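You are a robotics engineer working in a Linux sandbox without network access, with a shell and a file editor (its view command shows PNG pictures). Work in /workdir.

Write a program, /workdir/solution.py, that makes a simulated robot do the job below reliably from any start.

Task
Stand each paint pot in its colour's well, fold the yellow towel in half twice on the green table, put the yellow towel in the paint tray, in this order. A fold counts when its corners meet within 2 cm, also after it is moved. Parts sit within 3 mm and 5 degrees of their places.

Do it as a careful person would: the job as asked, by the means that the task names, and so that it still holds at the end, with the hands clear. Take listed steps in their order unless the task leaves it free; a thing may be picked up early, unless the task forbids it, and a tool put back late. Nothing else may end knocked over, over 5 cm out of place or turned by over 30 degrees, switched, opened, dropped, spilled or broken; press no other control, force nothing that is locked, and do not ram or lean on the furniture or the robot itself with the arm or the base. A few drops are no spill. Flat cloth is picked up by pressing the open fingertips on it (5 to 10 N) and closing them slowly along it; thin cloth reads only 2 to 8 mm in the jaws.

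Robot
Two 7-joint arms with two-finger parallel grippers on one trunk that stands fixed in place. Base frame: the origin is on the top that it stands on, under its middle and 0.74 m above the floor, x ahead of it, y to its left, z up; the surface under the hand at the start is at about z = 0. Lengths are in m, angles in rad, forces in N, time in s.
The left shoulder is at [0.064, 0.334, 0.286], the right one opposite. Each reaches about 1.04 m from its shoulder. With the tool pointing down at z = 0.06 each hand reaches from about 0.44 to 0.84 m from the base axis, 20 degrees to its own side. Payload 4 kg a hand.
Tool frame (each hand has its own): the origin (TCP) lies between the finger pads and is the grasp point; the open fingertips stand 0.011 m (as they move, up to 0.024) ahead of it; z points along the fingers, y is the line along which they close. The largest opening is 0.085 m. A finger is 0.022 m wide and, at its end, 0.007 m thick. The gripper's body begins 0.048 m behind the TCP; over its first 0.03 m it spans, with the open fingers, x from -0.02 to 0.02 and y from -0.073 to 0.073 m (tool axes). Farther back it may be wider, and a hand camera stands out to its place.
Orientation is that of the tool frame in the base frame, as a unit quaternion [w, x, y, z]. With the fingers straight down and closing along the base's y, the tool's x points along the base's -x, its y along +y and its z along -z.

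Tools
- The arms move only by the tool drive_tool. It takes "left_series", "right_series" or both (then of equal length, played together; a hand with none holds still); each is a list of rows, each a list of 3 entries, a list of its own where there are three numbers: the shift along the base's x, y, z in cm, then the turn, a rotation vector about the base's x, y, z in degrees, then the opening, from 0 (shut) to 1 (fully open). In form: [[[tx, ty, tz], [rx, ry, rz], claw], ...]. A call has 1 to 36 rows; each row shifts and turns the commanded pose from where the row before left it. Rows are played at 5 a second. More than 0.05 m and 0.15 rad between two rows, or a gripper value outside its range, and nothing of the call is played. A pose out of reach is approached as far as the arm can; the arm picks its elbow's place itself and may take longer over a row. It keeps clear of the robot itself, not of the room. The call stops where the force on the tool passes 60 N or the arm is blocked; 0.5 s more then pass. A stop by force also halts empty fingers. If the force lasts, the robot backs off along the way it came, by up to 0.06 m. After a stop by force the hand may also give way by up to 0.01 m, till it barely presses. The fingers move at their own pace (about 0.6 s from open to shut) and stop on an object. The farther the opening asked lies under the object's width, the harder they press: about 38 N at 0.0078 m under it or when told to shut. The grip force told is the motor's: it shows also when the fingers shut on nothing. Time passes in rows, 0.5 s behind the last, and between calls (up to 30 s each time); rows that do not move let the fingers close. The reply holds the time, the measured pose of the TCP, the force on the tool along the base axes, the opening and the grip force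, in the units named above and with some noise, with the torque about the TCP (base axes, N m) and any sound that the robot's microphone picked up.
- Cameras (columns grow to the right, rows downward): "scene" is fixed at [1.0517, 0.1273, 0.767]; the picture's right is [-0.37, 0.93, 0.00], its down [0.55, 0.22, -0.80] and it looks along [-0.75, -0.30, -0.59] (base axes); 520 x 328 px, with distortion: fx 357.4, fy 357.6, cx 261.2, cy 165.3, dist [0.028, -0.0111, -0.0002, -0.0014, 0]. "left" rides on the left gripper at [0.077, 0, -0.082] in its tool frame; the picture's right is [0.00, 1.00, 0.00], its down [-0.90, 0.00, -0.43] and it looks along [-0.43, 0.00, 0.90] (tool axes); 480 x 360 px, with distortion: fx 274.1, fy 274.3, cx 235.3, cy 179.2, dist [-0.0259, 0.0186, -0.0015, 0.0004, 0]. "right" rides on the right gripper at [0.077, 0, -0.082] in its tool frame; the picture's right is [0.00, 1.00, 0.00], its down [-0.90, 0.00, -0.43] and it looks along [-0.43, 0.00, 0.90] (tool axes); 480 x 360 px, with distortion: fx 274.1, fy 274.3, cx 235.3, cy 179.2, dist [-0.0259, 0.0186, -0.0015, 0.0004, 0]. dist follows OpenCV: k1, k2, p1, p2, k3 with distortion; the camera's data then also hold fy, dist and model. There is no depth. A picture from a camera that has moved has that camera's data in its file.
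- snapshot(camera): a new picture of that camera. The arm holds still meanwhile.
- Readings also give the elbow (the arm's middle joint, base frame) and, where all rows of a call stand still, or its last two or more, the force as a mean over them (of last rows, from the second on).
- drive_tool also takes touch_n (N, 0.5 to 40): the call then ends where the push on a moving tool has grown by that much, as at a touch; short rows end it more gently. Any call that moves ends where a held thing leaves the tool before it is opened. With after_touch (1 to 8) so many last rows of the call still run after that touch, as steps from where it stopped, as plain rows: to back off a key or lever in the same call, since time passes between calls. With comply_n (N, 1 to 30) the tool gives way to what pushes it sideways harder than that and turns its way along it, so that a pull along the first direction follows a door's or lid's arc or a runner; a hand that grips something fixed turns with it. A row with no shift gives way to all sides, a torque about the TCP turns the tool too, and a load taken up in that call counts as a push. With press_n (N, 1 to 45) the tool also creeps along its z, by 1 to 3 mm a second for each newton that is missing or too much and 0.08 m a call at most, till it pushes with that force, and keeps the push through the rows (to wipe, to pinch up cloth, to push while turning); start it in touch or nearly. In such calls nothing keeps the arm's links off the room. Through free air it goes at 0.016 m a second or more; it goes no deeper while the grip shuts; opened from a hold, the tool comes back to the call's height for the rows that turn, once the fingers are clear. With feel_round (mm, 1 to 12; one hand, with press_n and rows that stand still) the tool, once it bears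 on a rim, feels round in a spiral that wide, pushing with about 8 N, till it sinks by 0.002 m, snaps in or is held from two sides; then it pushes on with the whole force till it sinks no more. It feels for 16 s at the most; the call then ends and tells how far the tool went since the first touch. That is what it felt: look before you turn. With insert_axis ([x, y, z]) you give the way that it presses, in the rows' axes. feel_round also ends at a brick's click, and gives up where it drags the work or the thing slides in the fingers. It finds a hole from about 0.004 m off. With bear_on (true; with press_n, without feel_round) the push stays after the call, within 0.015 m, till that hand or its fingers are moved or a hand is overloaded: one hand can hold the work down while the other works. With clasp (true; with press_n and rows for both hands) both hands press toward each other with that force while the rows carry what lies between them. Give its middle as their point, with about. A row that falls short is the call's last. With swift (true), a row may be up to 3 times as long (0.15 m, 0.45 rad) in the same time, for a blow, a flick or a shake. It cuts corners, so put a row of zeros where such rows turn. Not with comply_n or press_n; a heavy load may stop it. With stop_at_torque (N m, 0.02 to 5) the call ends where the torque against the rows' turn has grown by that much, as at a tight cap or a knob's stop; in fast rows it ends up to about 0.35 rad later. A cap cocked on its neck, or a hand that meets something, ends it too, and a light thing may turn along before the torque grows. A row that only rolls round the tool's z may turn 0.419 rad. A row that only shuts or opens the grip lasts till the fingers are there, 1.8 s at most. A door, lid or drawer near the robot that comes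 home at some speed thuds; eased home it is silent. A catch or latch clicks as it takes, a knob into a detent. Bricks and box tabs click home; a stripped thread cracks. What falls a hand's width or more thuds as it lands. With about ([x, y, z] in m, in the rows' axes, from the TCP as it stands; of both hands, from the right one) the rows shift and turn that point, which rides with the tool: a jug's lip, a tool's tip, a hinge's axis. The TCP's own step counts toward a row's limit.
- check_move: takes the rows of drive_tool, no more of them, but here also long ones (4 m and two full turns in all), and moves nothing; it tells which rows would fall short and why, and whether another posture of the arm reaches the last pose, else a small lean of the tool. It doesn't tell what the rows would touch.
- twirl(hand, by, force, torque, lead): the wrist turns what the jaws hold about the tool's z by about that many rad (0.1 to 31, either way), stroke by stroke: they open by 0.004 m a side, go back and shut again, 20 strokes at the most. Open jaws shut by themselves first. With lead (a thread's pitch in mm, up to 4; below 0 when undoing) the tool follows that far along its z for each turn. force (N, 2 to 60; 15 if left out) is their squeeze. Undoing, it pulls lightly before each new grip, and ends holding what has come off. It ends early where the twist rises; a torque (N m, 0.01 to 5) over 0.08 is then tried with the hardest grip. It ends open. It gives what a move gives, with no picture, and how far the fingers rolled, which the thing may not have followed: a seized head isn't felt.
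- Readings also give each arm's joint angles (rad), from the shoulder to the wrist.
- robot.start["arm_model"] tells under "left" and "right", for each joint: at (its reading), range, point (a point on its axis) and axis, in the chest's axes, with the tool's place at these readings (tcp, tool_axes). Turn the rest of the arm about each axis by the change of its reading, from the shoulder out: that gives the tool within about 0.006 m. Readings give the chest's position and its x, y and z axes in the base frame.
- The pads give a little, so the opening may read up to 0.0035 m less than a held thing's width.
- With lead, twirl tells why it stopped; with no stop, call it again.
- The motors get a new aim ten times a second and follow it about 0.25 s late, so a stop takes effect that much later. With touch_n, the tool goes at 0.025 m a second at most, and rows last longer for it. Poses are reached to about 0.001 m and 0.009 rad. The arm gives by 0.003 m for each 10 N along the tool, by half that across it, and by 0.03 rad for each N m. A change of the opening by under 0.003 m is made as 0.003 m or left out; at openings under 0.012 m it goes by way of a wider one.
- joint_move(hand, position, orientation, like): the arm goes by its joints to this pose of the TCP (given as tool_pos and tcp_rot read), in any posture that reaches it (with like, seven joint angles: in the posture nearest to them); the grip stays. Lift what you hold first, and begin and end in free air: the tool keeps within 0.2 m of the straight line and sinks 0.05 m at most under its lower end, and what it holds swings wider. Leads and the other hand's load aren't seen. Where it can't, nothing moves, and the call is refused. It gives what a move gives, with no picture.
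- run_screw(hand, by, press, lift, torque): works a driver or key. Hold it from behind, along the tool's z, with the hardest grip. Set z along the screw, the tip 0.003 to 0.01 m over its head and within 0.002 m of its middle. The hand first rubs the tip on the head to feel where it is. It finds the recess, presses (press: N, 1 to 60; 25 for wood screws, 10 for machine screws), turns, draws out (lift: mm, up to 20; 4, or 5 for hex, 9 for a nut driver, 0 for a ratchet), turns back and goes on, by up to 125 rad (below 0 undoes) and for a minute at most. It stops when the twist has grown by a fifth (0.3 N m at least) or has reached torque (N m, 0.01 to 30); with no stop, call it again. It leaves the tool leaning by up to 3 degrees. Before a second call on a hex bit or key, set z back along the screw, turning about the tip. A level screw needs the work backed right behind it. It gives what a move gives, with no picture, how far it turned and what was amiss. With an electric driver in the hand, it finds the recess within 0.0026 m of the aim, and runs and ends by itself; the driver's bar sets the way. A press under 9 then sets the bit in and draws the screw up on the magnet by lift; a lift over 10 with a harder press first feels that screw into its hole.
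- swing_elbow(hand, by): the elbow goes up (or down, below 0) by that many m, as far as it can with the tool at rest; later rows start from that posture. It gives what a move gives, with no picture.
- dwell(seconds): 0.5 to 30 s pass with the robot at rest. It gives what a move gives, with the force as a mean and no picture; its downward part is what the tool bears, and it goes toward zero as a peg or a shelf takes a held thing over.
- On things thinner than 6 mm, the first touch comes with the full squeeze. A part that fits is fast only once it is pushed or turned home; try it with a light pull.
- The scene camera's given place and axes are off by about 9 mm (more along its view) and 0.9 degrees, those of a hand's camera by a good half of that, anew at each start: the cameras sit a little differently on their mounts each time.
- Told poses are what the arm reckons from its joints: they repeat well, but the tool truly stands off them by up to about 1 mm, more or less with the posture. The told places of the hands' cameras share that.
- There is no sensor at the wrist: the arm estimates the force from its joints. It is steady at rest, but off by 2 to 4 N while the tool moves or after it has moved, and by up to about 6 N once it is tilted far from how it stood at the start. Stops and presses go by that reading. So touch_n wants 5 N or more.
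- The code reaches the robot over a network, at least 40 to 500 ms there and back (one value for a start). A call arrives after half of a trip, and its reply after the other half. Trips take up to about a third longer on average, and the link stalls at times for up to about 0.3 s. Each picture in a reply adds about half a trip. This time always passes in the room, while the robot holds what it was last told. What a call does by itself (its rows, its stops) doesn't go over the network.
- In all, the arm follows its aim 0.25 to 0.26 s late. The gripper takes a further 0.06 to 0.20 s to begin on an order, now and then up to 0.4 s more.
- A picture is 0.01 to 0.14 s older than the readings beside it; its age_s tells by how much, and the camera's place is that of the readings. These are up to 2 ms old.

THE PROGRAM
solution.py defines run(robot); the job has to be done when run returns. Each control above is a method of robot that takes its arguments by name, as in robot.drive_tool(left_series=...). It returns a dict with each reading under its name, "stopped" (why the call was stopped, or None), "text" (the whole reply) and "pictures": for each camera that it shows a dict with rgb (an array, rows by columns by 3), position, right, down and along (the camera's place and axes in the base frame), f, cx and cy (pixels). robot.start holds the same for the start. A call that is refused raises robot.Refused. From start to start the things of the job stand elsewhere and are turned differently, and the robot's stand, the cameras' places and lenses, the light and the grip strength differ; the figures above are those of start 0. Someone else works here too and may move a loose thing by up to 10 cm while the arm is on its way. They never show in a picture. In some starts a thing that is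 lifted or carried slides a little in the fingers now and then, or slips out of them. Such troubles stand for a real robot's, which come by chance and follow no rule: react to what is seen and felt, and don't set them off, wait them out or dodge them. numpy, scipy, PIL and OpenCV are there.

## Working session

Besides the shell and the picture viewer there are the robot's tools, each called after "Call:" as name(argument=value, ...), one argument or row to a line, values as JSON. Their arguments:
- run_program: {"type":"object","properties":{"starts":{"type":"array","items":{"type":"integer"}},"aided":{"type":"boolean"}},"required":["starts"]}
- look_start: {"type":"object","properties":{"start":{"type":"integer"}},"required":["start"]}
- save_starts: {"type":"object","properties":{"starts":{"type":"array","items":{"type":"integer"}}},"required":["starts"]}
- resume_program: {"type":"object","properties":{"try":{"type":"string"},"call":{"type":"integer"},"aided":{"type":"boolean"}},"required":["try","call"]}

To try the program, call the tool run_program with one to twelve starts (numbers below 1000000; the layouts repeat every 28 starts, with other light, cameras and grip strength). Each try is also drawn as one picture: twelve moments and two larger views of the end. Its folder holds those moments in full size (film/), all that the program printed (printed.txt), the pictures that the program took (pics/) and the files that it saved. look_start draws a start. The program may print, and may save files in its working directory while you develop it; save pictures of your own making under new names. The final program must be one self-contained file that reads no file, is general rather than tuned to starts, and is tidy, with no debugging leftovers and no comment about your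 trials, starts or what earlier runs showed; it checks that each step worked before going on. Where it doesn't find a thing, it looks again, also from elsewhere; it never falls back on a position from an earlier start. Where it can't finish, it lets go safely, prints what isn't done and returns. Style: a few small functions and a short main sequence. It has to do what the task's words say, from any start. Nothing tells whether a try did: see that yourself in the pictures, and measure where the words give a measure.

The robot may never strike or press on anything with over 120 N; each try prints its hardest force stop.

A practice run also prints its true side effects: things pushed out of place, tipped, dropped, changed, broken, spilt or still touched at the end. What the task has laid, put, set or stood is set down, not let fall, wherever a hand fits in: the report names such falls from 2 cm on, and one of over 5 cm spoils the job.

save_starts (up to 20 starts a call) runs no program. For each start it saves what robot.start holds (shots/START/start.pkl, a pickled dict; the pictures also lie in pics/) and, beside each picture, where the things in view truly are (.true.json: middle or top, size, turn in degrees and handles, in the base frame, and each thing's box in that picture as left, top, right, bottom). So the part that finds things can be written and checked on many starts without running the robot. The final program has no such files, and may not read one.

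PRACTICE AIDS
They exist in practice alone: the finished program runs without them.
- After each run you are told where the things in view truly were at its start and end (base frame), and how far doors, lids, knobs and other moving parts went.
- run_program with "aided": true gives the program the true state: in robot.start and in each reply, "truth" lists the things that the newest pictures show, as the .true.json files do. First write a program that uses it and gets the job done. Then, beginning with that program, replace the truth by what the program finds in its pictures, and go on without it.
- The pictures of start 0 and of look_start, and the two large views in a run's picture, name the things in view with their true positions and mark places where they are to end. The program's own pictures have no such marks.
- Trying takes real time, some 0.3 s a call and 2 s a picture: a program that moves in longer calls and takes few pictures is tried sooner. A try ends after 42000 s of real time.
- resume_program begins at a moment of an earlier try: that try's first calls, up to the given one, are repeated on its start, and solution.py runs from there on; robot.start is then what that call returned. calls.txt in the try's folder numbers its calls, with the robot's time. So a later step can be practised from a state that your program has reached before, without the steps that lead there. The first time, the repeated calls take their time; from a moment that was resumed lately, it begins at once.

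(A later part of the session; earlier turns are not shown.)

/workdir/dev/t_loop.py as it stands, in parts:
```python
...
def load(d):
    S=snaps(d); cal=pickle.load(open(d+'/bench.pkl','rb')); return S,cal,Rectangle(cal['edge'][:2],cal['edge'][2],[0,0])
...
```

Call:
run_program(
  starts=[400,401,402,403,404,405,406,407,408,409,410,411],
)

```text
start 400: the program ran to its end; ended at 728 s after 295 calls; force stops 0; side effects: none; picture: runs/028_start400/film.png
truly, at the start (base frame, m): yellow paint pot middle [0.36, -0.145, 0.024], turned 75.0 degrees; orange paint pot middle [0.361, -0.069, 0.024], turned -74.0 degrees; red paint pot middle [0.278, -0.28, 0.024], turned -17.0 degrees; pink paint pot middle [0.067, -0.169, 0.024], turned 170.0 degrees; purple paint pot middle [0.117, -0.235, 0.024], turned 124.0 degrees; blue paint pot middle [0.427, -0.254, 0.024], turned 131.0 degrees; teal paint pot middle [0.395, 0.039, 0.024], turned 90.0 degrees; green paint pot middle [0.103, -0.003, 0.024], turned -114.0 degrees; black paint pot middle [0.33, 0.014, 0.024], turned -32.0 degrees; yellow towel middle [0.325, 0.135, 0.023], its own corners [[0.292, 0.024, 0.001], [0.373, 0.123, 0.001], [0.312, 0.259, 0.001], [0.202, 0.066, 0.001]], 26% lying open; paint tray top [0.286, 0.535, 0.005], turned 90.0 degrees; paint tray middle [0.286, 0.51, 0.013], turned 90.0 degrees
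truly, at the end (base frame, m): yellow paint pot middle [0.436, 0.408, 0.029], turned 135.0 degrees; orange paint pot middle [0.399, 0.408, 0.029], turned -13.0 degrees; red paint pot middle [0.361, 0.408, 0.029], turned 61.0 degrees; pink paint pot middle [0.322, 0.409, 0.029], turned -159.0 degrees; purple paint pot middle [0.284, 0.409, 0.029], turned 109.0 degrees; blue paint pot middle [0.246, 0.409, 0.029], turned -80.0 degrees; teal paint pot middle [0.207, 0.409, 0.029], turned 135.0 degrees; green paint pot middle [0.17, 0.409, 0.029], turned -100.0 degrees; black paint pot middle [0.132, 0.409, 0.029], turned 73.0 degrees; yellow towel middle [0.299, 0.53, 0.01], its own corners [[0.388, 0.603, 0.01], [0.387, 0.599, 0.011], [0.385, 0.602, 0.006], [0.386, 0.604, 0.008]], 26% lying open; green table top [0.151, 0.2, 0.0], turned -90.0 degrees; paint tray top [0.285, 0.535, 0.005], turned 90.0 degrees; folded orange shirt middle [0.279, -0.67, 0.031], turned 91.0 degrees; folded orange shirt middle [0.276, -0.674, 0.01], turned 89.0 degrees; paint tray middle [0.285, 0.51, 0.013], turned 90.0 degrees

start 401: the program ran to its end; ended at 622 s after 263 calls; force stops 0; side effects: none; picture: runs/028_start401/film.png
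truly, at the start (base frame, m): yellow paint pot middle [0.381, -0.569, 0.024], turned 129.0 degrees; orange paint pot middle [0.265, -0.616, 0.024], turned -10.0 degrees; red paint pot middle [0.264, -0.401, 0.024], turned 143.0 degrees; pink paint pot middle [0.137, -0.543, 0.024], turned 122.0 degrees; purple paint pot middle [0.381, -0.733, 0.024], turned -64.0 degrees; blue paint pot middle [0.153, -0.705, 0.024], turned 39.0 degrees; teal paint pot middle [0.364, -0.637, 0.024], turned 113.0 degrees; green paint pot middle [0.148, -0.432, 0.024], turned 10.0 degrees; black paint pot middle [0.027, -0.553, 0.024], turned 95.0 degrees; yellow towel middle [0.204, -0.199, 0.022], its own corners [[0.194, -0.337, 0.001], [0.252, -0.198, 0.001], [0.155, -0.095, 0.001], [0.127, -0.241, 0.001]], 22% lying open; paint tray top [0.286, 0.135, 0.005], turned 90.0 degrees; paint tray middle [0.286, 0.11, 0.013], turned 90.0 degrees
truly, at the end (base frame, m): yellow paint pot middle [0.438, 0.009, 0.029], turned 159.0 degrees; orange paint pot middle [0.399, 0.01, 0.029], turned 49.0 degrees; red paint pot middle [0.361, 0.01, 0.029], turned -142.0 degrees; pink paint pot middle [0.323, 0.01, 0.029], turned -164.0 degrees; purple paint pot middle [0.285, 0.01, 0.029], turned -19.0 degrees; blue paint pot middle [0.247, 0.01, 0.029], turned 114.0 degrees; teal paint pot middle [0.209, 0.011, 0.029], turned 158.0 degrees; green paint pot middle [0.171, 0.011, 0.029], turned 55.0 degrees; black paint pot middle [0.134, 0.011, 0.029], turned -159.0 degrees; yellow towel middle [0.292, 0.134, 0.009], its own corners [[0.388, 0.196, 0.013], [0.388, 0.202, 0.009], [0.387, 0.204, 0.007], [0.388, 0.198, 0.006]], 26% lying open; green table top [0.151, -0.2, 0.0], turned -90.0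 degrees; paint tray top [0.286, 0.136, 0.005], turned 90.0 degrees

start 402: the program ran to its end; ended at 600 s after 278 calls; force stops 0; side effects: none; picture: runs/028_start402/film.png
truly, at the start (base frame, m): yellow paint pot middle [0.242, -0.597, 0.024], turned 34.0 degrees; orange paint pot middle [0.449, -0.527, 0.024], turned -44.0 degrees; red paint pot middle [0.449, -0.462, 0.024], turned 117.0 degrees; pink paint pot middle [0.343, -0.46, 0.024], turned 173.0 degrees; purple paint pot middle [0.181, -0.547, 0.024], turned 69.0 degrees; blue paint pot middle [0.123, -0.653, 0.024], turned -117.0 degrees; teal paint pot middle [0.41, -0.602, 0.024], turned -2.0 degrees; green paint pot middle [0.108, -0.434, 0.024], turned -154.0 degrees; black paint pot middle [0.393, -0.709, 0.024], turned -19.0 degrees; yellow towel middle [0.272, -0.275, 0.023], its own corners [[0.292, -0.394, 0.001], [0.327, -0.255, 0.001], [0.206, -0.165, 0.001], [0.199, -0.353, 0.001]], 26% lying open; green table top [0.151, -0.2, 0.0], turned -90.0 degrees; paint tray top [0.286, 0.135, 0.005], turned 90.0 degrees; folded orange shirt middle [0.279, -1.07, 0.031], turned 91.0 degrees; paint tray middle [0.286, 0.11, 0.013], turned 90.0 degrees; folded orange shirt middle [0.276, -1.074, 0.01], turned 89.0 degrees
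truly, at the end (base frame, m): yellow paint pot middle [0.437, 0.008, 0.029], turned 99.0 degrees; orange paint pot middle [0.399, 0.008, 0.029], turned -14.0 degrees; red paint pot middle [0.362, 0.009, 0.029], turned 147.0 degrees; pink paint pot middle [0.323, 0.009, 0.029], turned -157.0 degrees; purple paint pot middle [0.285, 0.009, 0.029], turned 129.0 degrees; blue paint pot middle [0.247, 0.009, 0.029], turned -42.0 degrees; teal paint pot middle [0.209, 0.009, 0.029], turned 28.0 degrees; green paint pot middle [0.17, 0.01, 0.029], turned -80.0 degrees; black paint pot middle [0.133, 0.01, 0.029], turned 25.0 degrees; yellow towel middle [0.286, 0.131, 0.009], its own corners [[0.379, 0.196, 0.012], [0.379, 0.2, 0.009], [0.38, 0.201, 0.007], [0.382, 0.197, 0.006]], 26% lying open; green table top [0.151, -0.2, 0.0], turned -90.0 degrees; paint tray top [0.286, 0.135, 0.005], turned 90.0 degrees

start 403: the program ran to its end; ended at 617 s after 274 calls; force stops 0; side effects: none; picture: runs/028_start403/film.png
truly, at the start (base frame, m): yellow paint pot middle [0.162, -0.326, 0.024], turned 50.0 degrees; orange paint pot middle [0.275, -0.507, 0.024], turned -3.0 degrees; red paint pot middle [0.126, -0.562, 0.024], turned 138.0 degrees; pink paint pot middle [0.19, -0.589, 0.024], turned -71.0 degrees; purple paint pot middle [0.27, -0.415, 0.024], turned 77.0 degrees; blue paint pot middle [0.323, -0.36, 0.024], turned 87.0 degrees; teal paint pot middle [0.378, -0.373, 0.024], turned -178.0 degrees; green paint pot middle [0.214, -0.483, 0.024], turned -123.0 degrees; black paint pot middle [0.373, -0.557, 0.024], turned 88.0 degrees; yellow towel middle [0.287, -0.172, 0.021], its own corners [[0.248, -0.305, 0.002], [0.349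, -0.189, 0.001], [0.295, -0.052, 0.001], [0.143, -0.161, 0.001]], 29% lying open; paint tray top [0.286, 0.185, 0.005], turned 90.0 degrees; paint tray middle [0.286, 0.16, 0.013], turned 90.0 degrees
truly, at the end (base frame, m): yellow paint pot middle [0.438, 0.059, 0.029], turned 65.0 degrees; orange paint pot middle [0.399, 0.059, 0.029], turned 42.0 degrees; red paint pot middle [0.362, 0.059, 0.029], turned -150.0 degrees; pink paint pot middle [0.323, 0.06, 0.029], turned -11.0 degrees; purple paint pot middle [0.285, 0.059, 0.029], turned 92.0 degrees; blue paint pot middle [0.247, 0.06, 0.029], turned 87.0 degrees; teal paint pot middle [0.209, 0.06, 0.029], turned -167.0 degrees; green paint pot middle [0.17, 0.06, 0.029], turned -78.0 degrees; black paint pot middle [0.133, 0.059, 0.029], turned 117.0 degrees; yellow towel middle [0.292, 0.181, 0.009], its own corners [[0.39, 0.245, 0.011], [0.391, 0.252, 0.006], [0.378, 0.252, 0.007], [0.383, 0.25, 0.006]], 26% lying open; green table top [0.151, -0.15, 0.0], turned -90.0 degrees; paint tray top [0.286, 0.185, 0.005], turned 90.0 degrees

start 404: the program ran to its end; ended at 736 s after 300 calls; force stops 0; side effects: none; picture: runs/028_start404/film.png
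truly, at the start (base frame, m): yellow paint pot middle [0.132, 0.147, 0.024], turned -177.0 degrees; orange paint pot middle [-0.151, -0.059, 0.024], turned -40.0 degrees; red paint pot middle [0.081, -0.134, 0.024], turned -30.0 degrees; pink paint pot middle [-0.014, 0.159, 0.024], turned 13.0 degrees; purple paint pot middle [0.169, -0.135, 0.024], turned -24.0 degrees; blue paint pot middle [0.046, 0.208, 0.024], turned 103.0 degrees; teal paint pot middle [0.117, -0.064, 0.024], turned 70.0 degrees; green paint pot middle [0.37, -0.029, 0.024], turned 44.0 degrees; black paint pot middle [0.128, -0.207, 0.024], turned 159.0 degrees; yellow towel middle [0.276, 0.181, 0.019], its own corners [[0.232, 0.052, 0.001], [0.322, 0.146, 0.001], [0.285, 0.294, 0.002], [0.181, 0.122, 0.001]], 28% lying open; green table top [0.248, 0.247, 0.0], turned -135.0 degrees; paint tray top [0.58, 0.388, 0.005], turned 45.0 degrees; paint tray middle [0.563, 0.371, 0.013], turned 45.0 degrees
truly, at the end (base frame, m): yellow paint pot middle [0.599, 0.193, 0.029], turned -179.0 degrees; orange paint pot middle [0.572, 0.22, 0.029], turned 95.0 degrees; red paint pot middle [0.545, 0.247, 0.029], turned 16.0 degrees; pink paint pot middle [0.518, 0.273, 0.029], turned 119.0 degrees; purple paint pot middle [0.492, 0.3, 0.029], turned 5.0 degrees; blue paint pot middle [0.464, 0.327, 0.029], turned 127.0 degrees; teal paint pot middle [0.437, 0.354, 0.029], turned 100.0 degrees; green paint pot middle [0.411, 0.381, 0.029], turned 38.0 degrees; black paint pot middle [0.383, 0.408, 0.029], turned 159.0 degrees; yellow towel middle [0.58, 0.379, 0.009], its own corners [[0.694, 0.373, 0.01], [0.692, 0.367, 0.016], [0.696, 0.361, 0.006], [0.696, 0.369, 0.009]], 27% lying open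; green table top [0.248, 0.247, 0.0], turned -135.0 degrees; paint tray top [0.58, 0.389, 0.005], turned 45.0 degrees; paint tray middle [0.563, 0.371, 0.013], turned 45.0 degrees

start 405: the program ran to its end; ended at 699 s after 313 calls; force stops 0; side effects: none; picture: runs/028_start405/film.png
truly, at the start (base frame, m): yellow paint pot middle [0.373, -0.308, 0.024], turned 126.0 degrees; orange paint pot middle [0.149, -0.303, 0.024], turned -83.0 degrees; red paint pot middle [0.207, -0.6, 0.024], turned -80.0 degrees; pink paint pot middle [0.361, -0.431, 0.024], turned 70.0 degrees; purple paint pot middle [0.293, -0.627, 0.024], turned 77.0 degrees; blue paint pot middle [0.286, -0.325, 0.024], turned -170.0 degrees; teal paint pot middle [0.444, -0.556, 0.024], turned 140.0 degrees; green paint pot middle [0.172, -0.531, 0.024], turned -155.0 degrees; black paint pot middle [0.0, -0.554, 0.024], turned 89.0 degrees; yellow towel middle [0.207, -0.152, 0.022], its own corners [[0.244, -0.279, 0.001], [0.255, -0.134, 0.001], [0.157, -0.035, 0.001], [0.093, -0.2, 0.001]], 23% lying open; paint tray top [0.286, 0.185, 0.005], turned 90.0 degrees; folded orange shirt middle [0.279, -1.02, 0.031], turned 91.0 degrees; folded orange shirt middle [0.276, -1.024, 0.01], turned 89.0 degrees; paint tray middle [0.286, 0.16, 0.013], turned 90.0 degrees
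truly, at the end (base frame, m): yellow paint pot middle [0.438, 0.06, 0.029], turned 125.0 degrees; orange paint pot middle [0.4, 0.061, 0.029], turned -99.0 degrees; red paint pot middle [0.362, 0.06, 0.029], turned -19.0 degrees; pink paint pot middle [0.324, 0.06, 0.029], turned 84.0 degrees; purple paint pot middle [0.287, 0.06, 0.029], turned 122.0 degrees; blue paint pot middle [0.248, 0.06, 0.029], turned -95.0 degrees; teal paint pot middle [0.211, 0.06, 0.029], turned 171.0 degrees; green paint pot middle [0.172, 0.06, 0.029], turned -95.0 degrees; black paint pot middle [0.135, 0.06, 0.029], turned -166.0 degrees; yellow towel middle [0.297, 0.178, 0.012], its own corners [[0.39, 0.251, 0.009], [0.388, 0.249, 0.016], [0.385, 0.246, 0.006], [0.385, 0.249, 0.008]], 27% lying open; green table top [0.151, -0.15, 0.0], turned -90.0 degrees; paint tray top [0.286, 0.186, 0.005], turned 90.0 degrees

start 406: the program ran to its end; ended at 642 s after 297 calls; force stops 0; side effects: none; picture: runs/028_start406/film.png
truly, at the start (base frame, m): yellow paint pot middle [0.452, -0.594, 0.024], turned 26.0 degrees; orange paint pot middle [0.186, -0.423, 0.024], turned 129.0 degrees; red paint pot middle [0.444, -0.397, 0.024], turned 144.0 degrees; pink paint pot middle [0.119, -0.554, 0.024], turned 94.0 degrees; purple paint pot middle [0.19, -0.734, 0.024], turned -39.0 degrees; blue paint pot middle [0.341, -0.729, 0.024], turned -56.0 degrees; teal paint pot middle [0.242, -0.523, 0.024], turned -67.0 degrees; green paint pot middle [0.187, -0.584, 0.024], turned 85.0 degrees; black paint pot middle [0.455, -0.467, 0.024], turned 151.0 degrees; yellow towel middle [0.306, -0.305, 0.024], its own corners [[0.28, -0.43, 0.001], [0.346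, -0.306, 0.001], [0.277, -0.188, 0.001], [0.213, -0.348, 0.001]], 21% lying open; green table top [0.151, -0.2, 0.0], turned -90.0 degrees; paint tray top [0.286, 0.135, 0.005], turned 90.0 degrees; paint tray middle [0.286, 0.11, 0.013], turned 90.0 degrees
truly, at the end (base frame, m): yellow paint pot middle [0.437, 0.01, 0.029], turned 55.0 degrees; orange paint pot middle [0.4, 0.009, 0.029], turned -121.0 degrees; red paint pot middle [0.362, 0.01, 0.029], turned 158.0 degrees; pink paint pot middle [0.325, 0.009, 0.029], turned 171.0 degrees; purple paint pot middle [0.286, 0.009, 0.029], turned 35.0 degrees; blue paint pot middle [0.247, 0.009, 0.029], turned 4.0 degrees; teal paint pot middle [0.209, 0.01, 0.029], turned -22.0 degrees; green paint pot middle [0.172, 0.01, 0.029], turned 145.0 degrees; black paint pot middle [0.134, 0.01, 0.029], turned 167.0 degrees; yellow towel middle [0.293, 0.136, 0.009], its own corners [[0.388, 0.198, 0.014], [0.388, 0.203, 0.009], [0.391, 0.202, 0.008], [0.387, 0.2, 0.006]], 26% lying open; green table top [0.151, -0.2, 0.0], turned -90.0 degrees; paint tray top [0.286, 0.135, 0.005], turned 90.0 degrees

start 407: the program ran to its end; ended at 586 s after 282 calls; force stops 0; side effects: none; picture: runs/028_start407/film.png
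truly, at the start (base frame, m): yellow paint pot middle [0.317, -0.434, 0.024], turned 69.0 degrees; orange paint pot middle [0.144, -0.506, 0.024], turned 111.0 degrees; red paint pot middle [0.34, -0.521, 0.024], turned 62.0 degrees; pink paint pot middle [0.033, -0.429, 0.024], turned -97.0 degrees; purple paint pot middle [0.299, -0.651, 0.024], turned 166.0 degrees; blue paint pot middle [0.36, -0.582, 0.024], turned -98.0 degrees; teal paint pot middle [0.072, -0.574, 0.024], turned -1.0 degrees; green paint pot middle [0.194, -0.614, 0.024], turned 19.0 degrees; black paint pot middle [0.112, -0.651, 0.024], turned 96.0 degrees; yellow towel middle [0.251, -0.197, 0.02], its own corners [[0.212, -0.323, 0.001], [0.312, -0.217, 0.001], [0.255, -0.065, 0.001], [0.129, -0.248, 0.001]], 29% lying open; paint tray top [0.286, 0.135, 0.005], turned 90.0 degrees; paint tray middle [0.286, 0.11, 0.013], turned 90.0 degrees
truly, at the end (base frame, m): yellow paint pot middle [0.438, 0.009, 0.029], turned 99.0 degrees; orange paint pot middle [0.4, 0.009, 0.029], turned 171.0 degrees; red paint pot middle [0.363, 0.009, 0.029], turned 93.0 degrees; pink paint pot middle [0.324, 0.009, 0.029], turned 8.0 degrees; purple paint pot middle [0.287, 0.009, 0.029], turned -134.0 degrees; blue paint pot middle [0.249, 0.009, 0.029], turned -52.0 degrees; teal paint pot middle [0.211, 0.01, 0.029], turned 90.0 degrees; green paint pot middle [0.173, 0.01, 0.029], turned 79.0 degrees; black paint pot middle [0.135, 0.009, 0.029], turned 171.0 degrees; yellow towel middle [0.299, 0.131, 0.01], its own corners [[0.39, 0.196, 0.012], [0.391, 0.204, 0.009], [0.39, 0.201, 0.007], [0.385, 0.198, 0.006]], 26% lying open; green table top [0.151, -0.2, 0.0], turned -90.0 degrees;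 paint tray top [0.287, 0.135, 0.005], turned 90.0 degrees

start 408: the program ran to its end; ended at 647 s after 310 calls; force stops 0; side effects: none; picture: runs/028_start408/film.png
truly, at the start (base frame, m): yellow paint pot middle [0.186, -0.617, 0.024], turned 92.0 degrees; orange paint pot middle [0.37, -0.363, 0.024], turned -106.0 degrees; red paint pot middle [0.301, -0.406, 0.024], turned 176.0 degrees; pink paint pot middle [0.383, -0.457, 0.024], turned 177.0 degrees; purple paint pot middle [0.221, -0.558, 0.024], turned -30.0 degrees; blue paint pot middle [0.023, -0.421, 0.024], turned 109.0 degrees; teal paint pot middle [0.183, -0.438, 0.024], turned -168.0 degrees; green paint pot middle [0.302, -0.713, 0.024], turned 73.0 degrees; black paint pot middle [0.429, -0.717, 0.024], turned -79.0 degrees; yellow towel middle [0.261, -0.227, 0.018], its own corners [[0.311, -0.35, 0.001], [0.325, -0.22, 0.001], [0.221, -0.122, 0.001], [0.174, -0.295, 0.001]], 28% lying open; green table top [0.151, -0.2, 0.0], turned -90.0 degrees; paint tray top [0.286, 0.135, 0.005], turned 90.0 degrees; folded orange shirt middle [0.279, -1.07, 0.031], turned 91.0 degrees; folded orange shirt middle [0.276, -1.074, 0.01], turned 89.0 degrees; paint tray middle [0.286, 0.11, 0.013], turned 90.0 degrees
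truly, at the end (base frame, m): yellow paint pot middle [0.439, 0.009, 0.029], turned 153.0 degrees; orange paint pot middle [0.401, 0.009, 0.029], turned -105.0 degrees; red paint pot middle [0.362, 0.009, 0.029], turned -169.0 degrees; pink paint pot middle [0.325, 0.009, 0.029], turned -169.0 degrees; purple paint pot middle [0.286, 0.01, 0.029], turned 30.0 degrees; blue paint pot middle [0.248, 0.009, 0.029], turned -130.0 degrees; teal paint pot middle [0.21, 0.009, 0.029], turned -63.0 degrees; green paint pot middle [0.172, 0.008, 0.029], turned 133.0 degrees; black paint pot middle [0.134, 0.009, 0.029], turned -34.0 degrees; yellow towel middle [0.296, 0.127, 0.01], its own corners [[0.384, 0.2, 0.006], [0.375, 0.204, 0.008], [0.39, 0.202, 0.008], [0.39, 0.197, 0.016]], 27% lying open; green table top [0.151, -0.2, 0.0], turned -90.0 degrees; paint tray top [0.286, 0.135, 0.005], turned 90.0 degrees

start 409: the program ran to its end; ended at 571 s after 269 calls; force stops 0; side effects: none; picture: runs/028_start409/film.png
truly, at the start (base frame, m): yellow paint pot middle [0.432, -0.476, 0.024], turned -138.0 degrees; orange paint pot middle [0.293, -0.686, 0.024], turned 152.0 degrees; red paint pot middle [0.391, -0.407, 0.024], turned -112.0 degrees; pink paint pot middle [0.222, -0.436, 0.024], turned -3.0 degrees; purple paint pot middle [0.452, -0.536, 0.024], turned -98.0 degrees; blue paint pot middle [0.212, -0.549, 0.024], turned 28.0 degrees; teal paint pot middle [0.381, -0.673, 0.024], turned 38.0 degrees; green paint pot middle [0.108, -0.412, 0.024], turned 160.0 degrees; black paint pot middle [0.189, -0.689, 0.024], turned -28.0 degrees; yellow towel middle [0.217, -0.186, 0.02], its own corners [[0.19, -0.313, 0.001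], [0.269, -0.195, 0.001], [0.199, -0.067, 0.001], [0.114, -0.241, 0.001]], 26% lying open; paint tray top [0.286, 0.135, 0.005], turned 90.0 degrees; folded orange shirt middle [0.279, -1.07, 0.031], turned 91.0 degrees; paint tray middle [0.286, 0.11, 0.013], turned 90.0 degrees; folded orange shirt middle [0.276, -1.074, 0.01], turned 89.0 degrees
truly, at the end (base frame, m): yellow paint pot middle [0.436, 0.009, 0.029], turned -120.0 degrees; orange paint pot middle [0.398, 0.009, 0.029], turned -177.0 degrees; red paint pot middle [0.36, 0.009, 0.029], turned -100.0 degrees; pink paint pot middle [0.321, 0.009, 0.029], turned 27.0 degrees; purple paint pot middle [0.284, 0.01, 0.029], turned -67.0 degrees; blue paint pot middle [0.246, 0.009, 0.029], turned 87.0 degrees; teal paint pot middle [0.207, 0.009, 0.029], turned 82.0 degrees; green paint pot middle [0.17, 0.009, 0.029], turned -140.0 degrees; black paint pot middle [0.132, 0.01, 0.029], turned 46.0 degrees; yellow towel middle [0.291, 0.137, 0.009], its own corners [[0.391, 0.197, 0.012], [0.386, 0.205, 0.008], [0.387, 0.203, 0.008], [0.386, 0.199, 0.006]], 27% lying open; green table top [0.151, -0.2, 0.0], turned -90.0 degrees; paint tray top [0.284, 0.135, 0.005], turned 90.0 degrees

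start 410: the program ran to its end; ended at 723 s after 327 calls; force stops 0; side effects: none; picture: runs/028_start410/film.png
truly, at the start (base frame, m): yellow paint pot middle [0.463, 0.013, 0.024], turned 107.0 degrees; orange paint pot middle [0.333, -0.206, 0.024], turned -74.0 degrees; red paint pot middle [0.351, -0.323, 0.024], turned -22.0 degrees; pink paint pot middle [0.312, -0.002, 0.024], turned -76.0 degrees; purple paint pot middle [0.415, -0.155, 0.024], turned -97.0 degrees; blue paint pot middle [0.218, -0.249, 0.024], turned -122.0 degrees; teal paint pot middle [0.236, -0.137, 0.024], turned -5.0 degrees; green paint pot middle [0.094, 0.056, 0.024], turned -47.0 degrees; black paint pot middle [0.134, -0.056, 0.024], turned -104.0 degrees; yellow towel middle [0.307, 0.124, 0.023], its own corners [[0.267, 0.007, 0.001], [0.355, 0.106, 0.001], [0.307, 0.251, 0.001], [0.201, 0.105, 0.001]], 25% lying open; green table top [0.151, 0.2, 0.0], turned -90.0 degrees; paint tray top [0.286, 0.535, 0.005], turned 90.0 degrees; paint tray middle [0.286, 0.51, 0.013], turned 90.0 degrees
truly, at the end (base frame, m): yellow paint pot middle [0.434, 0.408, 0.029], turned 152.0 degrees; orange paint pot middle [0.396, 0.408, 0.029], turned -15.0 degrees; red paint pot middle [0.358, 0.408, 0.029], turned -67.0 degrees; pink paint pot middle [0.32, 0.409, 0.029], turned -16.0 degrees; purple paint pot middle [0.282, 0.409, 0.029], turned -37.0 degrees; blue paint pot middle [0.245, 0.408, 0.029], turned -92.0 degrees; teal paint pot middle [0.206, 0.409, 0.029], turned 69.0 degrees; green paint pot middle [0.168, 0.409, 0.029], turned -63.0 degrees; black paint pot middle [0.131, 0.409, 0.029], turned -28.0 degrees; yellow towel middle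 [0.296, 0.532, 0.009], its own corners [[0.392, 0.596, 0.012], [0.392, 0.601, 0.011], [0.393, 0.601, 0.008], [0.392, 0.598, 0.006]], 26% lying open; paint tray top [0.284, 0.535, 0.005], turned 90.0 degrees; folded orange shirt middle [0.279, -0.67, 0.031], turned 91.0 degrees; folded orange shirt middle [0.276, -0.674, 0.01], turned 89.0 degrees; paint tray middle [0.283, 0.51, 0.013], turned 90.0 degrees

start 411: the program ran to its end; ended at 1089 s after 517 calls; force stops 0; side effects: none; picture: runs/028_start411/film.png
truly, at the start (base frame, m): yellow paint pot middle [0.453, -0.144, 0.024], turned -116.0 degrees; orange paint pot middle [0.375, -0.148, 0.024], turned 51.0 degrees; red paint pot middle [0.347, -0.06, 0.024], turned -58.0 degrees; pink paint pot middle [-0.065, -0.101, 0.024], turned -117.0 degrees; purple paint pot middle [0.199, -0.165, 0.024], turned -111.0 degrees; blue paint pot middle [0.209, 0.024, 0.024], turned 144.0 degrees; teal paint pot middle [0.004, -0.113, 0.024], turned -127.0 degrees; green paint pot middle [0.074, 0.061, 0.024], turned -36.0 degrees; black paint pot middle [0.423, -0.028, 0.024], turned 50.0 degrees; yellow towel middle [0.236, 0.218, 0.022], its own corners [[0.21, 0.091, 0.001], [0.293, 0.215, 0.001], [0.219, 0.333, 0.001], [0.148, 0.165, 0.005]], 23% lying open; green table top [0.151, 0.2, 0.0], turned -90.0 degrees; paint tray top [0.286, 0.535, 0.005], turned 90.0 degrees; paint tray middle [0.286, 0.51, 0.013], turned 90.0 degrees
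truly, at the end (base frame, m): yellow paint pot middle [0.438, 0.408, 0.029], turned -71.0 degrees; orange paint pot middle [0.399, 0.408, 0.029], turned 111.0 degrees; red paint pot middle [0.361, 0.408, 0.029], turned 2.0 degrees; pink paint pot middle [0.323, 0.408, 0.029], turned -88.0 degrees; purple paint pot middle [0.285, 0.408, 0.029], turned -36.0 degrees; blue paint pot middle [0.247, 0.408, 0.029], turned -157.0 degrees; teal paint pot middle [0.209, 0.408, 0.029], turned -97.0 degrees; green paint pot middle [0.171, 0.408, 0.029], turned -50.0 degrees; black paint pot middle [0.133, 0.408, 0.029], turned 50.0 degrees; yellow towel middle [0.299, 0.53, 0.009], its own corners [[0.391, 0.603, 0.01], [0.391, 0.6, 0.012], [0.389, 0.598, 0.006], [0.382, 0.602, 0.008]], 27% lying open; green table top [0.151, 0.2, 0.0], turned -90.0 degrees; paint tray top [0.285, 0.534, 0.005], turned 90.0 degrees; folded orange shirt middle [0.279, -0.67, 0.031], turned 91.0 degrees; folded orange shirt middle [0.276, -0.674, 0.01], turned 89.0 degrees; paint tray middle [0.285, 0.509, 0.013], turned 90.0 degrees
```

```bash
cd /workdir; cmp solution.py dev/final_v028.py && echo same; ls runs/028_start411 runs/028_start411/film; head -c 1500 runs/028_start411/calls.txt; echo; for d in runs/028_start*; do echo $d printed: $(wc -c < $d/printed.txt); done
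python3 - <<'E'
import numpy as np
C={400:[[0.388,0.603,0.01],[0.387,0.599,0.011],[0.385,0.602,0.006],[0.386,0.604,0.008]],
401:[[0.388,0.196,0.013],[0.388,0.202,0.009],[0.387,0.204,0.007],[0.388,0.198,0.006]],
402:[[0.379,0.196,0.012],[0.379,0.2,0.009],[0.38,0.201,0.007],[0.382,0.197,0.006]],
403:[[0.39,0.245,0.011],[0.391,0.252,0.006],[0.378,0.252,0.007],[0.383,0.25,0.006]],
404:[[0.694,0.373,0.01],[0.692,0.367,0.016],[0.696,0.361,0.006],[0.696,0.369,0.009]],
405:[[0.39,0.251,0.009],[0.388,0.249,0.016],[0.385,0.246,0.006],[0.385,0.249,0.008]],
406:[[0.388,0.198,0.014],[0.388,0.203,0.009],[0.391,0.202,0.008],[0.387,0.2,0.006]],
407:[[0.39,0.196,0.012],[0.391,0.204,0.009],[0.39,0.201,0.007],[0.385,0.198,0.006]],
408:[[0.384,0.2,0.006],[0.375,0.204,0.008],[0.39,0.202,0.008],[0.39,0.197,0.016]],
409:[[0.391,0.197,0.012],[0.386,0.205,0.008],[0.387,0.203,0.008],[0.386,0.199,0.006]],
410:[[0.392,0.596,0.012],[0.392,0.601,0.011],[0.393,0.601,0.008],[0.392,0.598,0.006]],
411:[[0.391,0.603,0.01],[0.391,0.6,0.012],[0.389,0.598,0.006],[0.382,0.602,0.008]]}
print({k:round(1000*float(np.linalg.norm(np.array(c)[:,None]-np.array(c),axis=-1).max()),1) for k,c in C.items()})
E
```

```text
same
runs/028_start411:
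calls.txt
film
film.png
pics
printed.txt
solution.py

runs/028_start411/film:
00_0s.png
01_44s.png
02_95s.png
03_140s.png
04_198s.png
05_253s.png
06_351s.png
07_436s.png
08_612s.png
09_847s.png
10_940s.png
11_1089s.png
1 0.1 s snapshot
2 8.3 s drive_tool
3 10.7 s joint_move
4 14.3 s joint_move
5 18.9 s drive_tool
6 18.9 s snapshot
7 24.2 s drive_tool
8 24.3 s snapshot
9 32.1 s drive_tool
10 32.1 s snapshot
11 36.0 s drive_tool
12 43.7 s drive_tool
13 43.8 s snapshot
14 47.1 s joint_move
15 52.3 s drive_tool
16 52.4 s snapshot
17 61.6 s drive_tool
18 63.2 s drive_tool
19 63.2 s snapshot
20 84.9 s joint_move
21 86.3 s drive_tool
22 86.3 s snapshot
23 95.4 s drive_tool
24 99.3 s joint_move
25 104.5 s drive_tool
26 104.5 s snapshot
27 106.6 s drive_tool
28 108.4 s drive_tool
29 110.1 s drive_tool
30 114.9 s drive_tool
31 115.0 s snapshot
32 119.7 s drive_tool
33 120.5 s drive_tool
34 122.5 s drive_tool
35 123.7 s drive_tool
36 124.9 s drive_tool
37 125.0 s snapshot
38 125.3 s snapshot
39 127.9 s joint_move
40 131.9 s drive_tool
41 131.9 s snapshot
42 135.6 s joint_move
43 140.2 s drive_tool
44 140.2 s snapshot
45 141.5 s drive_tool
46 143.3 s drive_tool
47 145.0 s drive_tool
48 148.8 s drive_tool
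49 148.9 s snapshot
50 153.3 s drive_tool
51 154.1 s drive_tool
52 156.1 s drive_tool
53 157.1 s drive_tool
54 158.3 s drive_tool
55 158.4 s snapshot
56 164.4 s drive_tool
57 164.5 s snapshot
58 165.7 s drive_tool
59 167.5 s drive_tool
60 169.3 s drive_tool
61 175.2 s drive_tool
62 175.3 s snapshot
63 179.1 s drive_tool
64 179.9 s drive_tool
65 181.9 s drive_tool
66 182.9 s drive_tool
67 184.1 s drive_tool
68 184.2 s snapshot
69 188.0 s drive_tool
70 188.1 s snapshot
71 189.9 s drive_tool
72 191.7 s dr
runs/028_start400 printed: 0
runs/028_start401 printed: 0
runs/028_start402 printed: 0
runs/028_start403 printed: 0
runs/028_start404 printed: 0
runs/028_start405 printed: 0
runs/028_start406 printed: 0
runs/028_start407 printed: 0
runs/028_start408 printed: 0
runs/028_start409 printed: 0
runs/028_start410 printed: 0
runs/028_start411 printed: 0
{400: 6.2, 401: 10.0, 402: 7.1, 403: 14.5, 404: 12.8, 405: 10.9, 406: 8.3, 407: 9.0, 408: 18.4, 409: 10.2, 410: 6.5, 411: 10.0}
```

View /workdir/runs/028_start411/film.png

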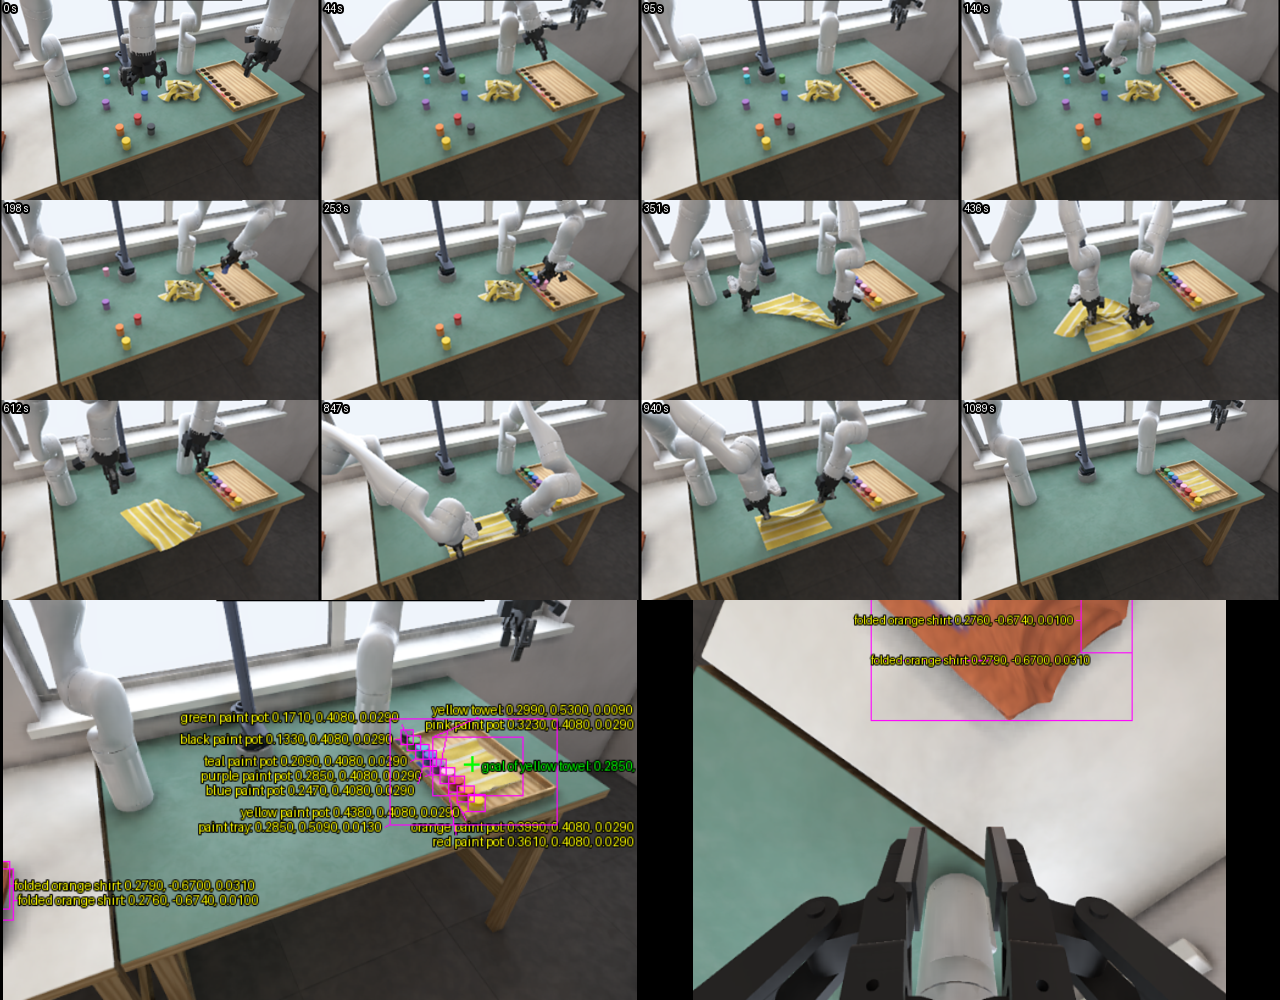

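```bash
cd /workdir; ls runs/028_start403/pics | head -8; ls runs/028_start403/pics | wc -l; cat runs/028_start403/pics/$(ls runs/028_start403/pics | grep json | sed -n 12p) | head -c 700; echo; grep -v "^[0-9]* [0-9.]* s [a-z_]*$" runs/028_start4*/calls.txt | head -20
python3 - <<'E'
import cv2,glob,numpy as np
ims=[]
for s in range(400,412):
    fs=sorted(f for f in glob.glob(f'runs/028_start{s}/pics/*.png') if 'scene' not in f)
    im=cv2.resize(cv2.imread(fs[-1]),(400,300)); cv2.putText(im,f'{s} {fs[-1].split("/")[-1]}',(4,16),0,0.55,(0,0,255),2); ims.append(im)
cv2.imwrite('viz/end28.png',np.vstack([np.hstack(ims[i:i+4]) for i in (0,4,8)]))
E
```

```text
000_left.json
000_left.png
000_right.json
000_right.png
000_scene.json
000_scene.png
001_scene.json
001_scene.png
150
{"position": [1.203, 0.2775, 1.0984], "right": [-0.3962, 0.9182, 0.0], "down": [0.6412, 0.2767, -0.7157], "along": [-0.6571, -0.2836, -0.6984], "f": 437.4, "cx": 261.2, "cy": 165.3, "fy": 437.7, "dist": [0.028, -0.0111, -0.0002, -0.0014, 0], "model": "radial", "age_s": 0.032}
```

View /workdir/viz/end28.png

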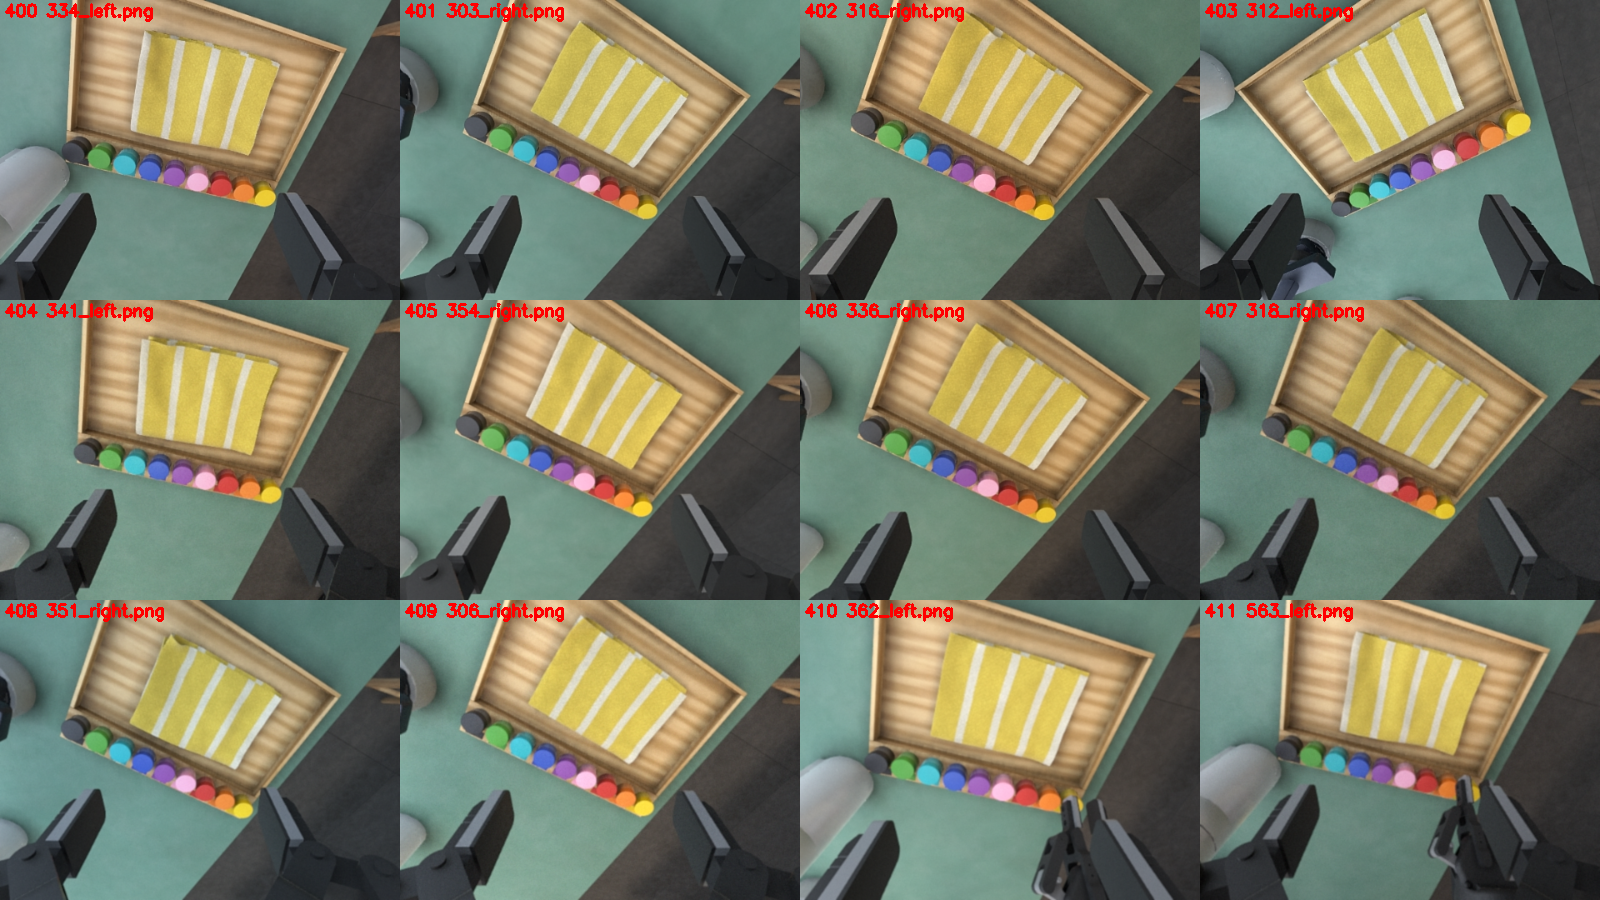

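```bash
cd /workdir; python3 - <<'E'
import cv2,glob,json,numpy as np
ims=[]
for s in range(400,412):
    hits=[]
    for f in sorted(glob.glob(f'runs/028_start{s}/pics/*.json')):
        z=json.load(open(f))['position'][2]
        if abs(z-0.24)<0.0035 and 'scene' not in f: hits.append(f)
    print(s,[f.split('/')[-1][:-5] for f in hits])
    last=-9
    for f in hits:
        n=int(f.split('/')[-1][:3])
        if n-last>5:
            im=cv2.resize(cv2.imread(f[:-4]+'png'),(320,240)); cv2.putText(im,f'{s} {f.split("/")[-1][:-5]}',(4,16),0,0.55,(0,0,255),2); ims.append(im)
        last=n
while len(ims)%5: ims.append(ims[0]*0)
cv2.imwrite('viz/insp28.png',np.vstack([np.hstack(ims[i:i+5]) for i in range(0,len(ims),5)]))
E
```

```text
400 []
401 []
402 []
403 []
404 []
405 []
406 []
407 ['170_right', '172_right']
408 []
409 ['158_right', '160_right']
410 ['079_left', '082_left']
411 []
```

View /workdir/viz/insp28.png

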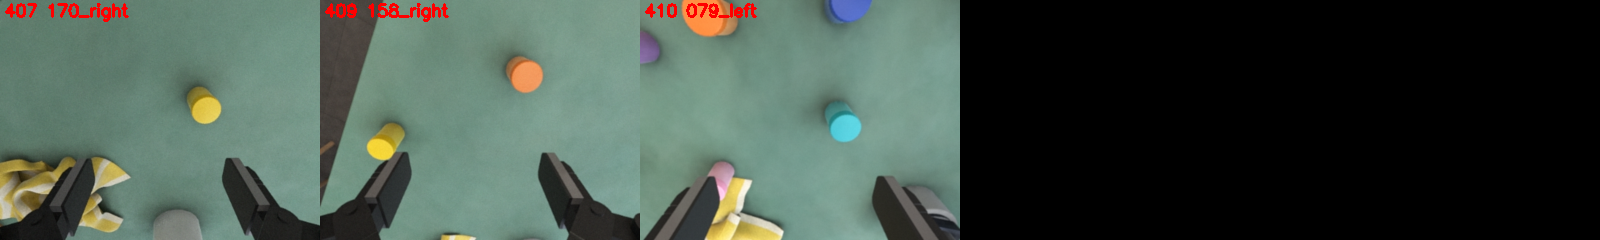

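```bash
cd /workdir && cmp solution.py dev/final_v028.py && echo same && ls -d */ && find . -maxdepth 3 -type d -name '*028*' | head -30
```

```text
same
__pycache__/
dev/
pics/
runs/
shots/
start0/
viz/
./runs/028_start401
./runs/028_start410
./runs/028_start406
./runs/028_start408
./runs/028_start407
./runs/028_start402
./runs/028_start409
./runs/028_start403
./runs/028_start411
./runs/028_start404
./runs/028_start405
./runs/028_start400
```

```bash
cd /workdir/runs && for s in 407:170 409:158 410:79; do a=${s%%:*}; n=${s##*:}; echo "== $a"; ls 028_start$a | tr '\n' ' '; echo; ls 028_start$a/pics | grep png | awk -F_ -v n=$n '($1+0)>=n-30 && ($1+0)<=n+6' | tr '\n' ' '; echo; head -3 028_start$a/calls.txt | cut -c1-250; wc -l 028_start$a/calls.txt; done
```

```text
== 407
calls.txt film film.png pics printed.txt solution.py 
146_right.png 148_right.png 154_right.png 160_right.png 162_right.png 170_right.png 172_right.png 175_right.png 
1 0.1 s snapshot
2 5.2 s drive_tool
3 9.6 s drive_tool
282 028_start407/calls.txt
== 409
calls.txt film film.png pics printed.txt solution.py 
132_right.png 134_right.png 140_right.png 147_right.png 149_right.png 158_right.png 160_right.png 163_right.png 
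1 0.1 s snapshot
2 5.3 s drive_tool
3 9.7 s drive_tool
269 028_start409/calls.txt
== 410
calls.txt film film.png pics printed.txt solution.py 
052_left.png 056_left.png 062_left.png 069_left.png 071_left.png 079_left.png 082_left.png 085_left.png 
1 0.1 s snapshot
2 8.4 s drive_tool
3 11.3 s joint_move
327 028_start410/calls.txt
```

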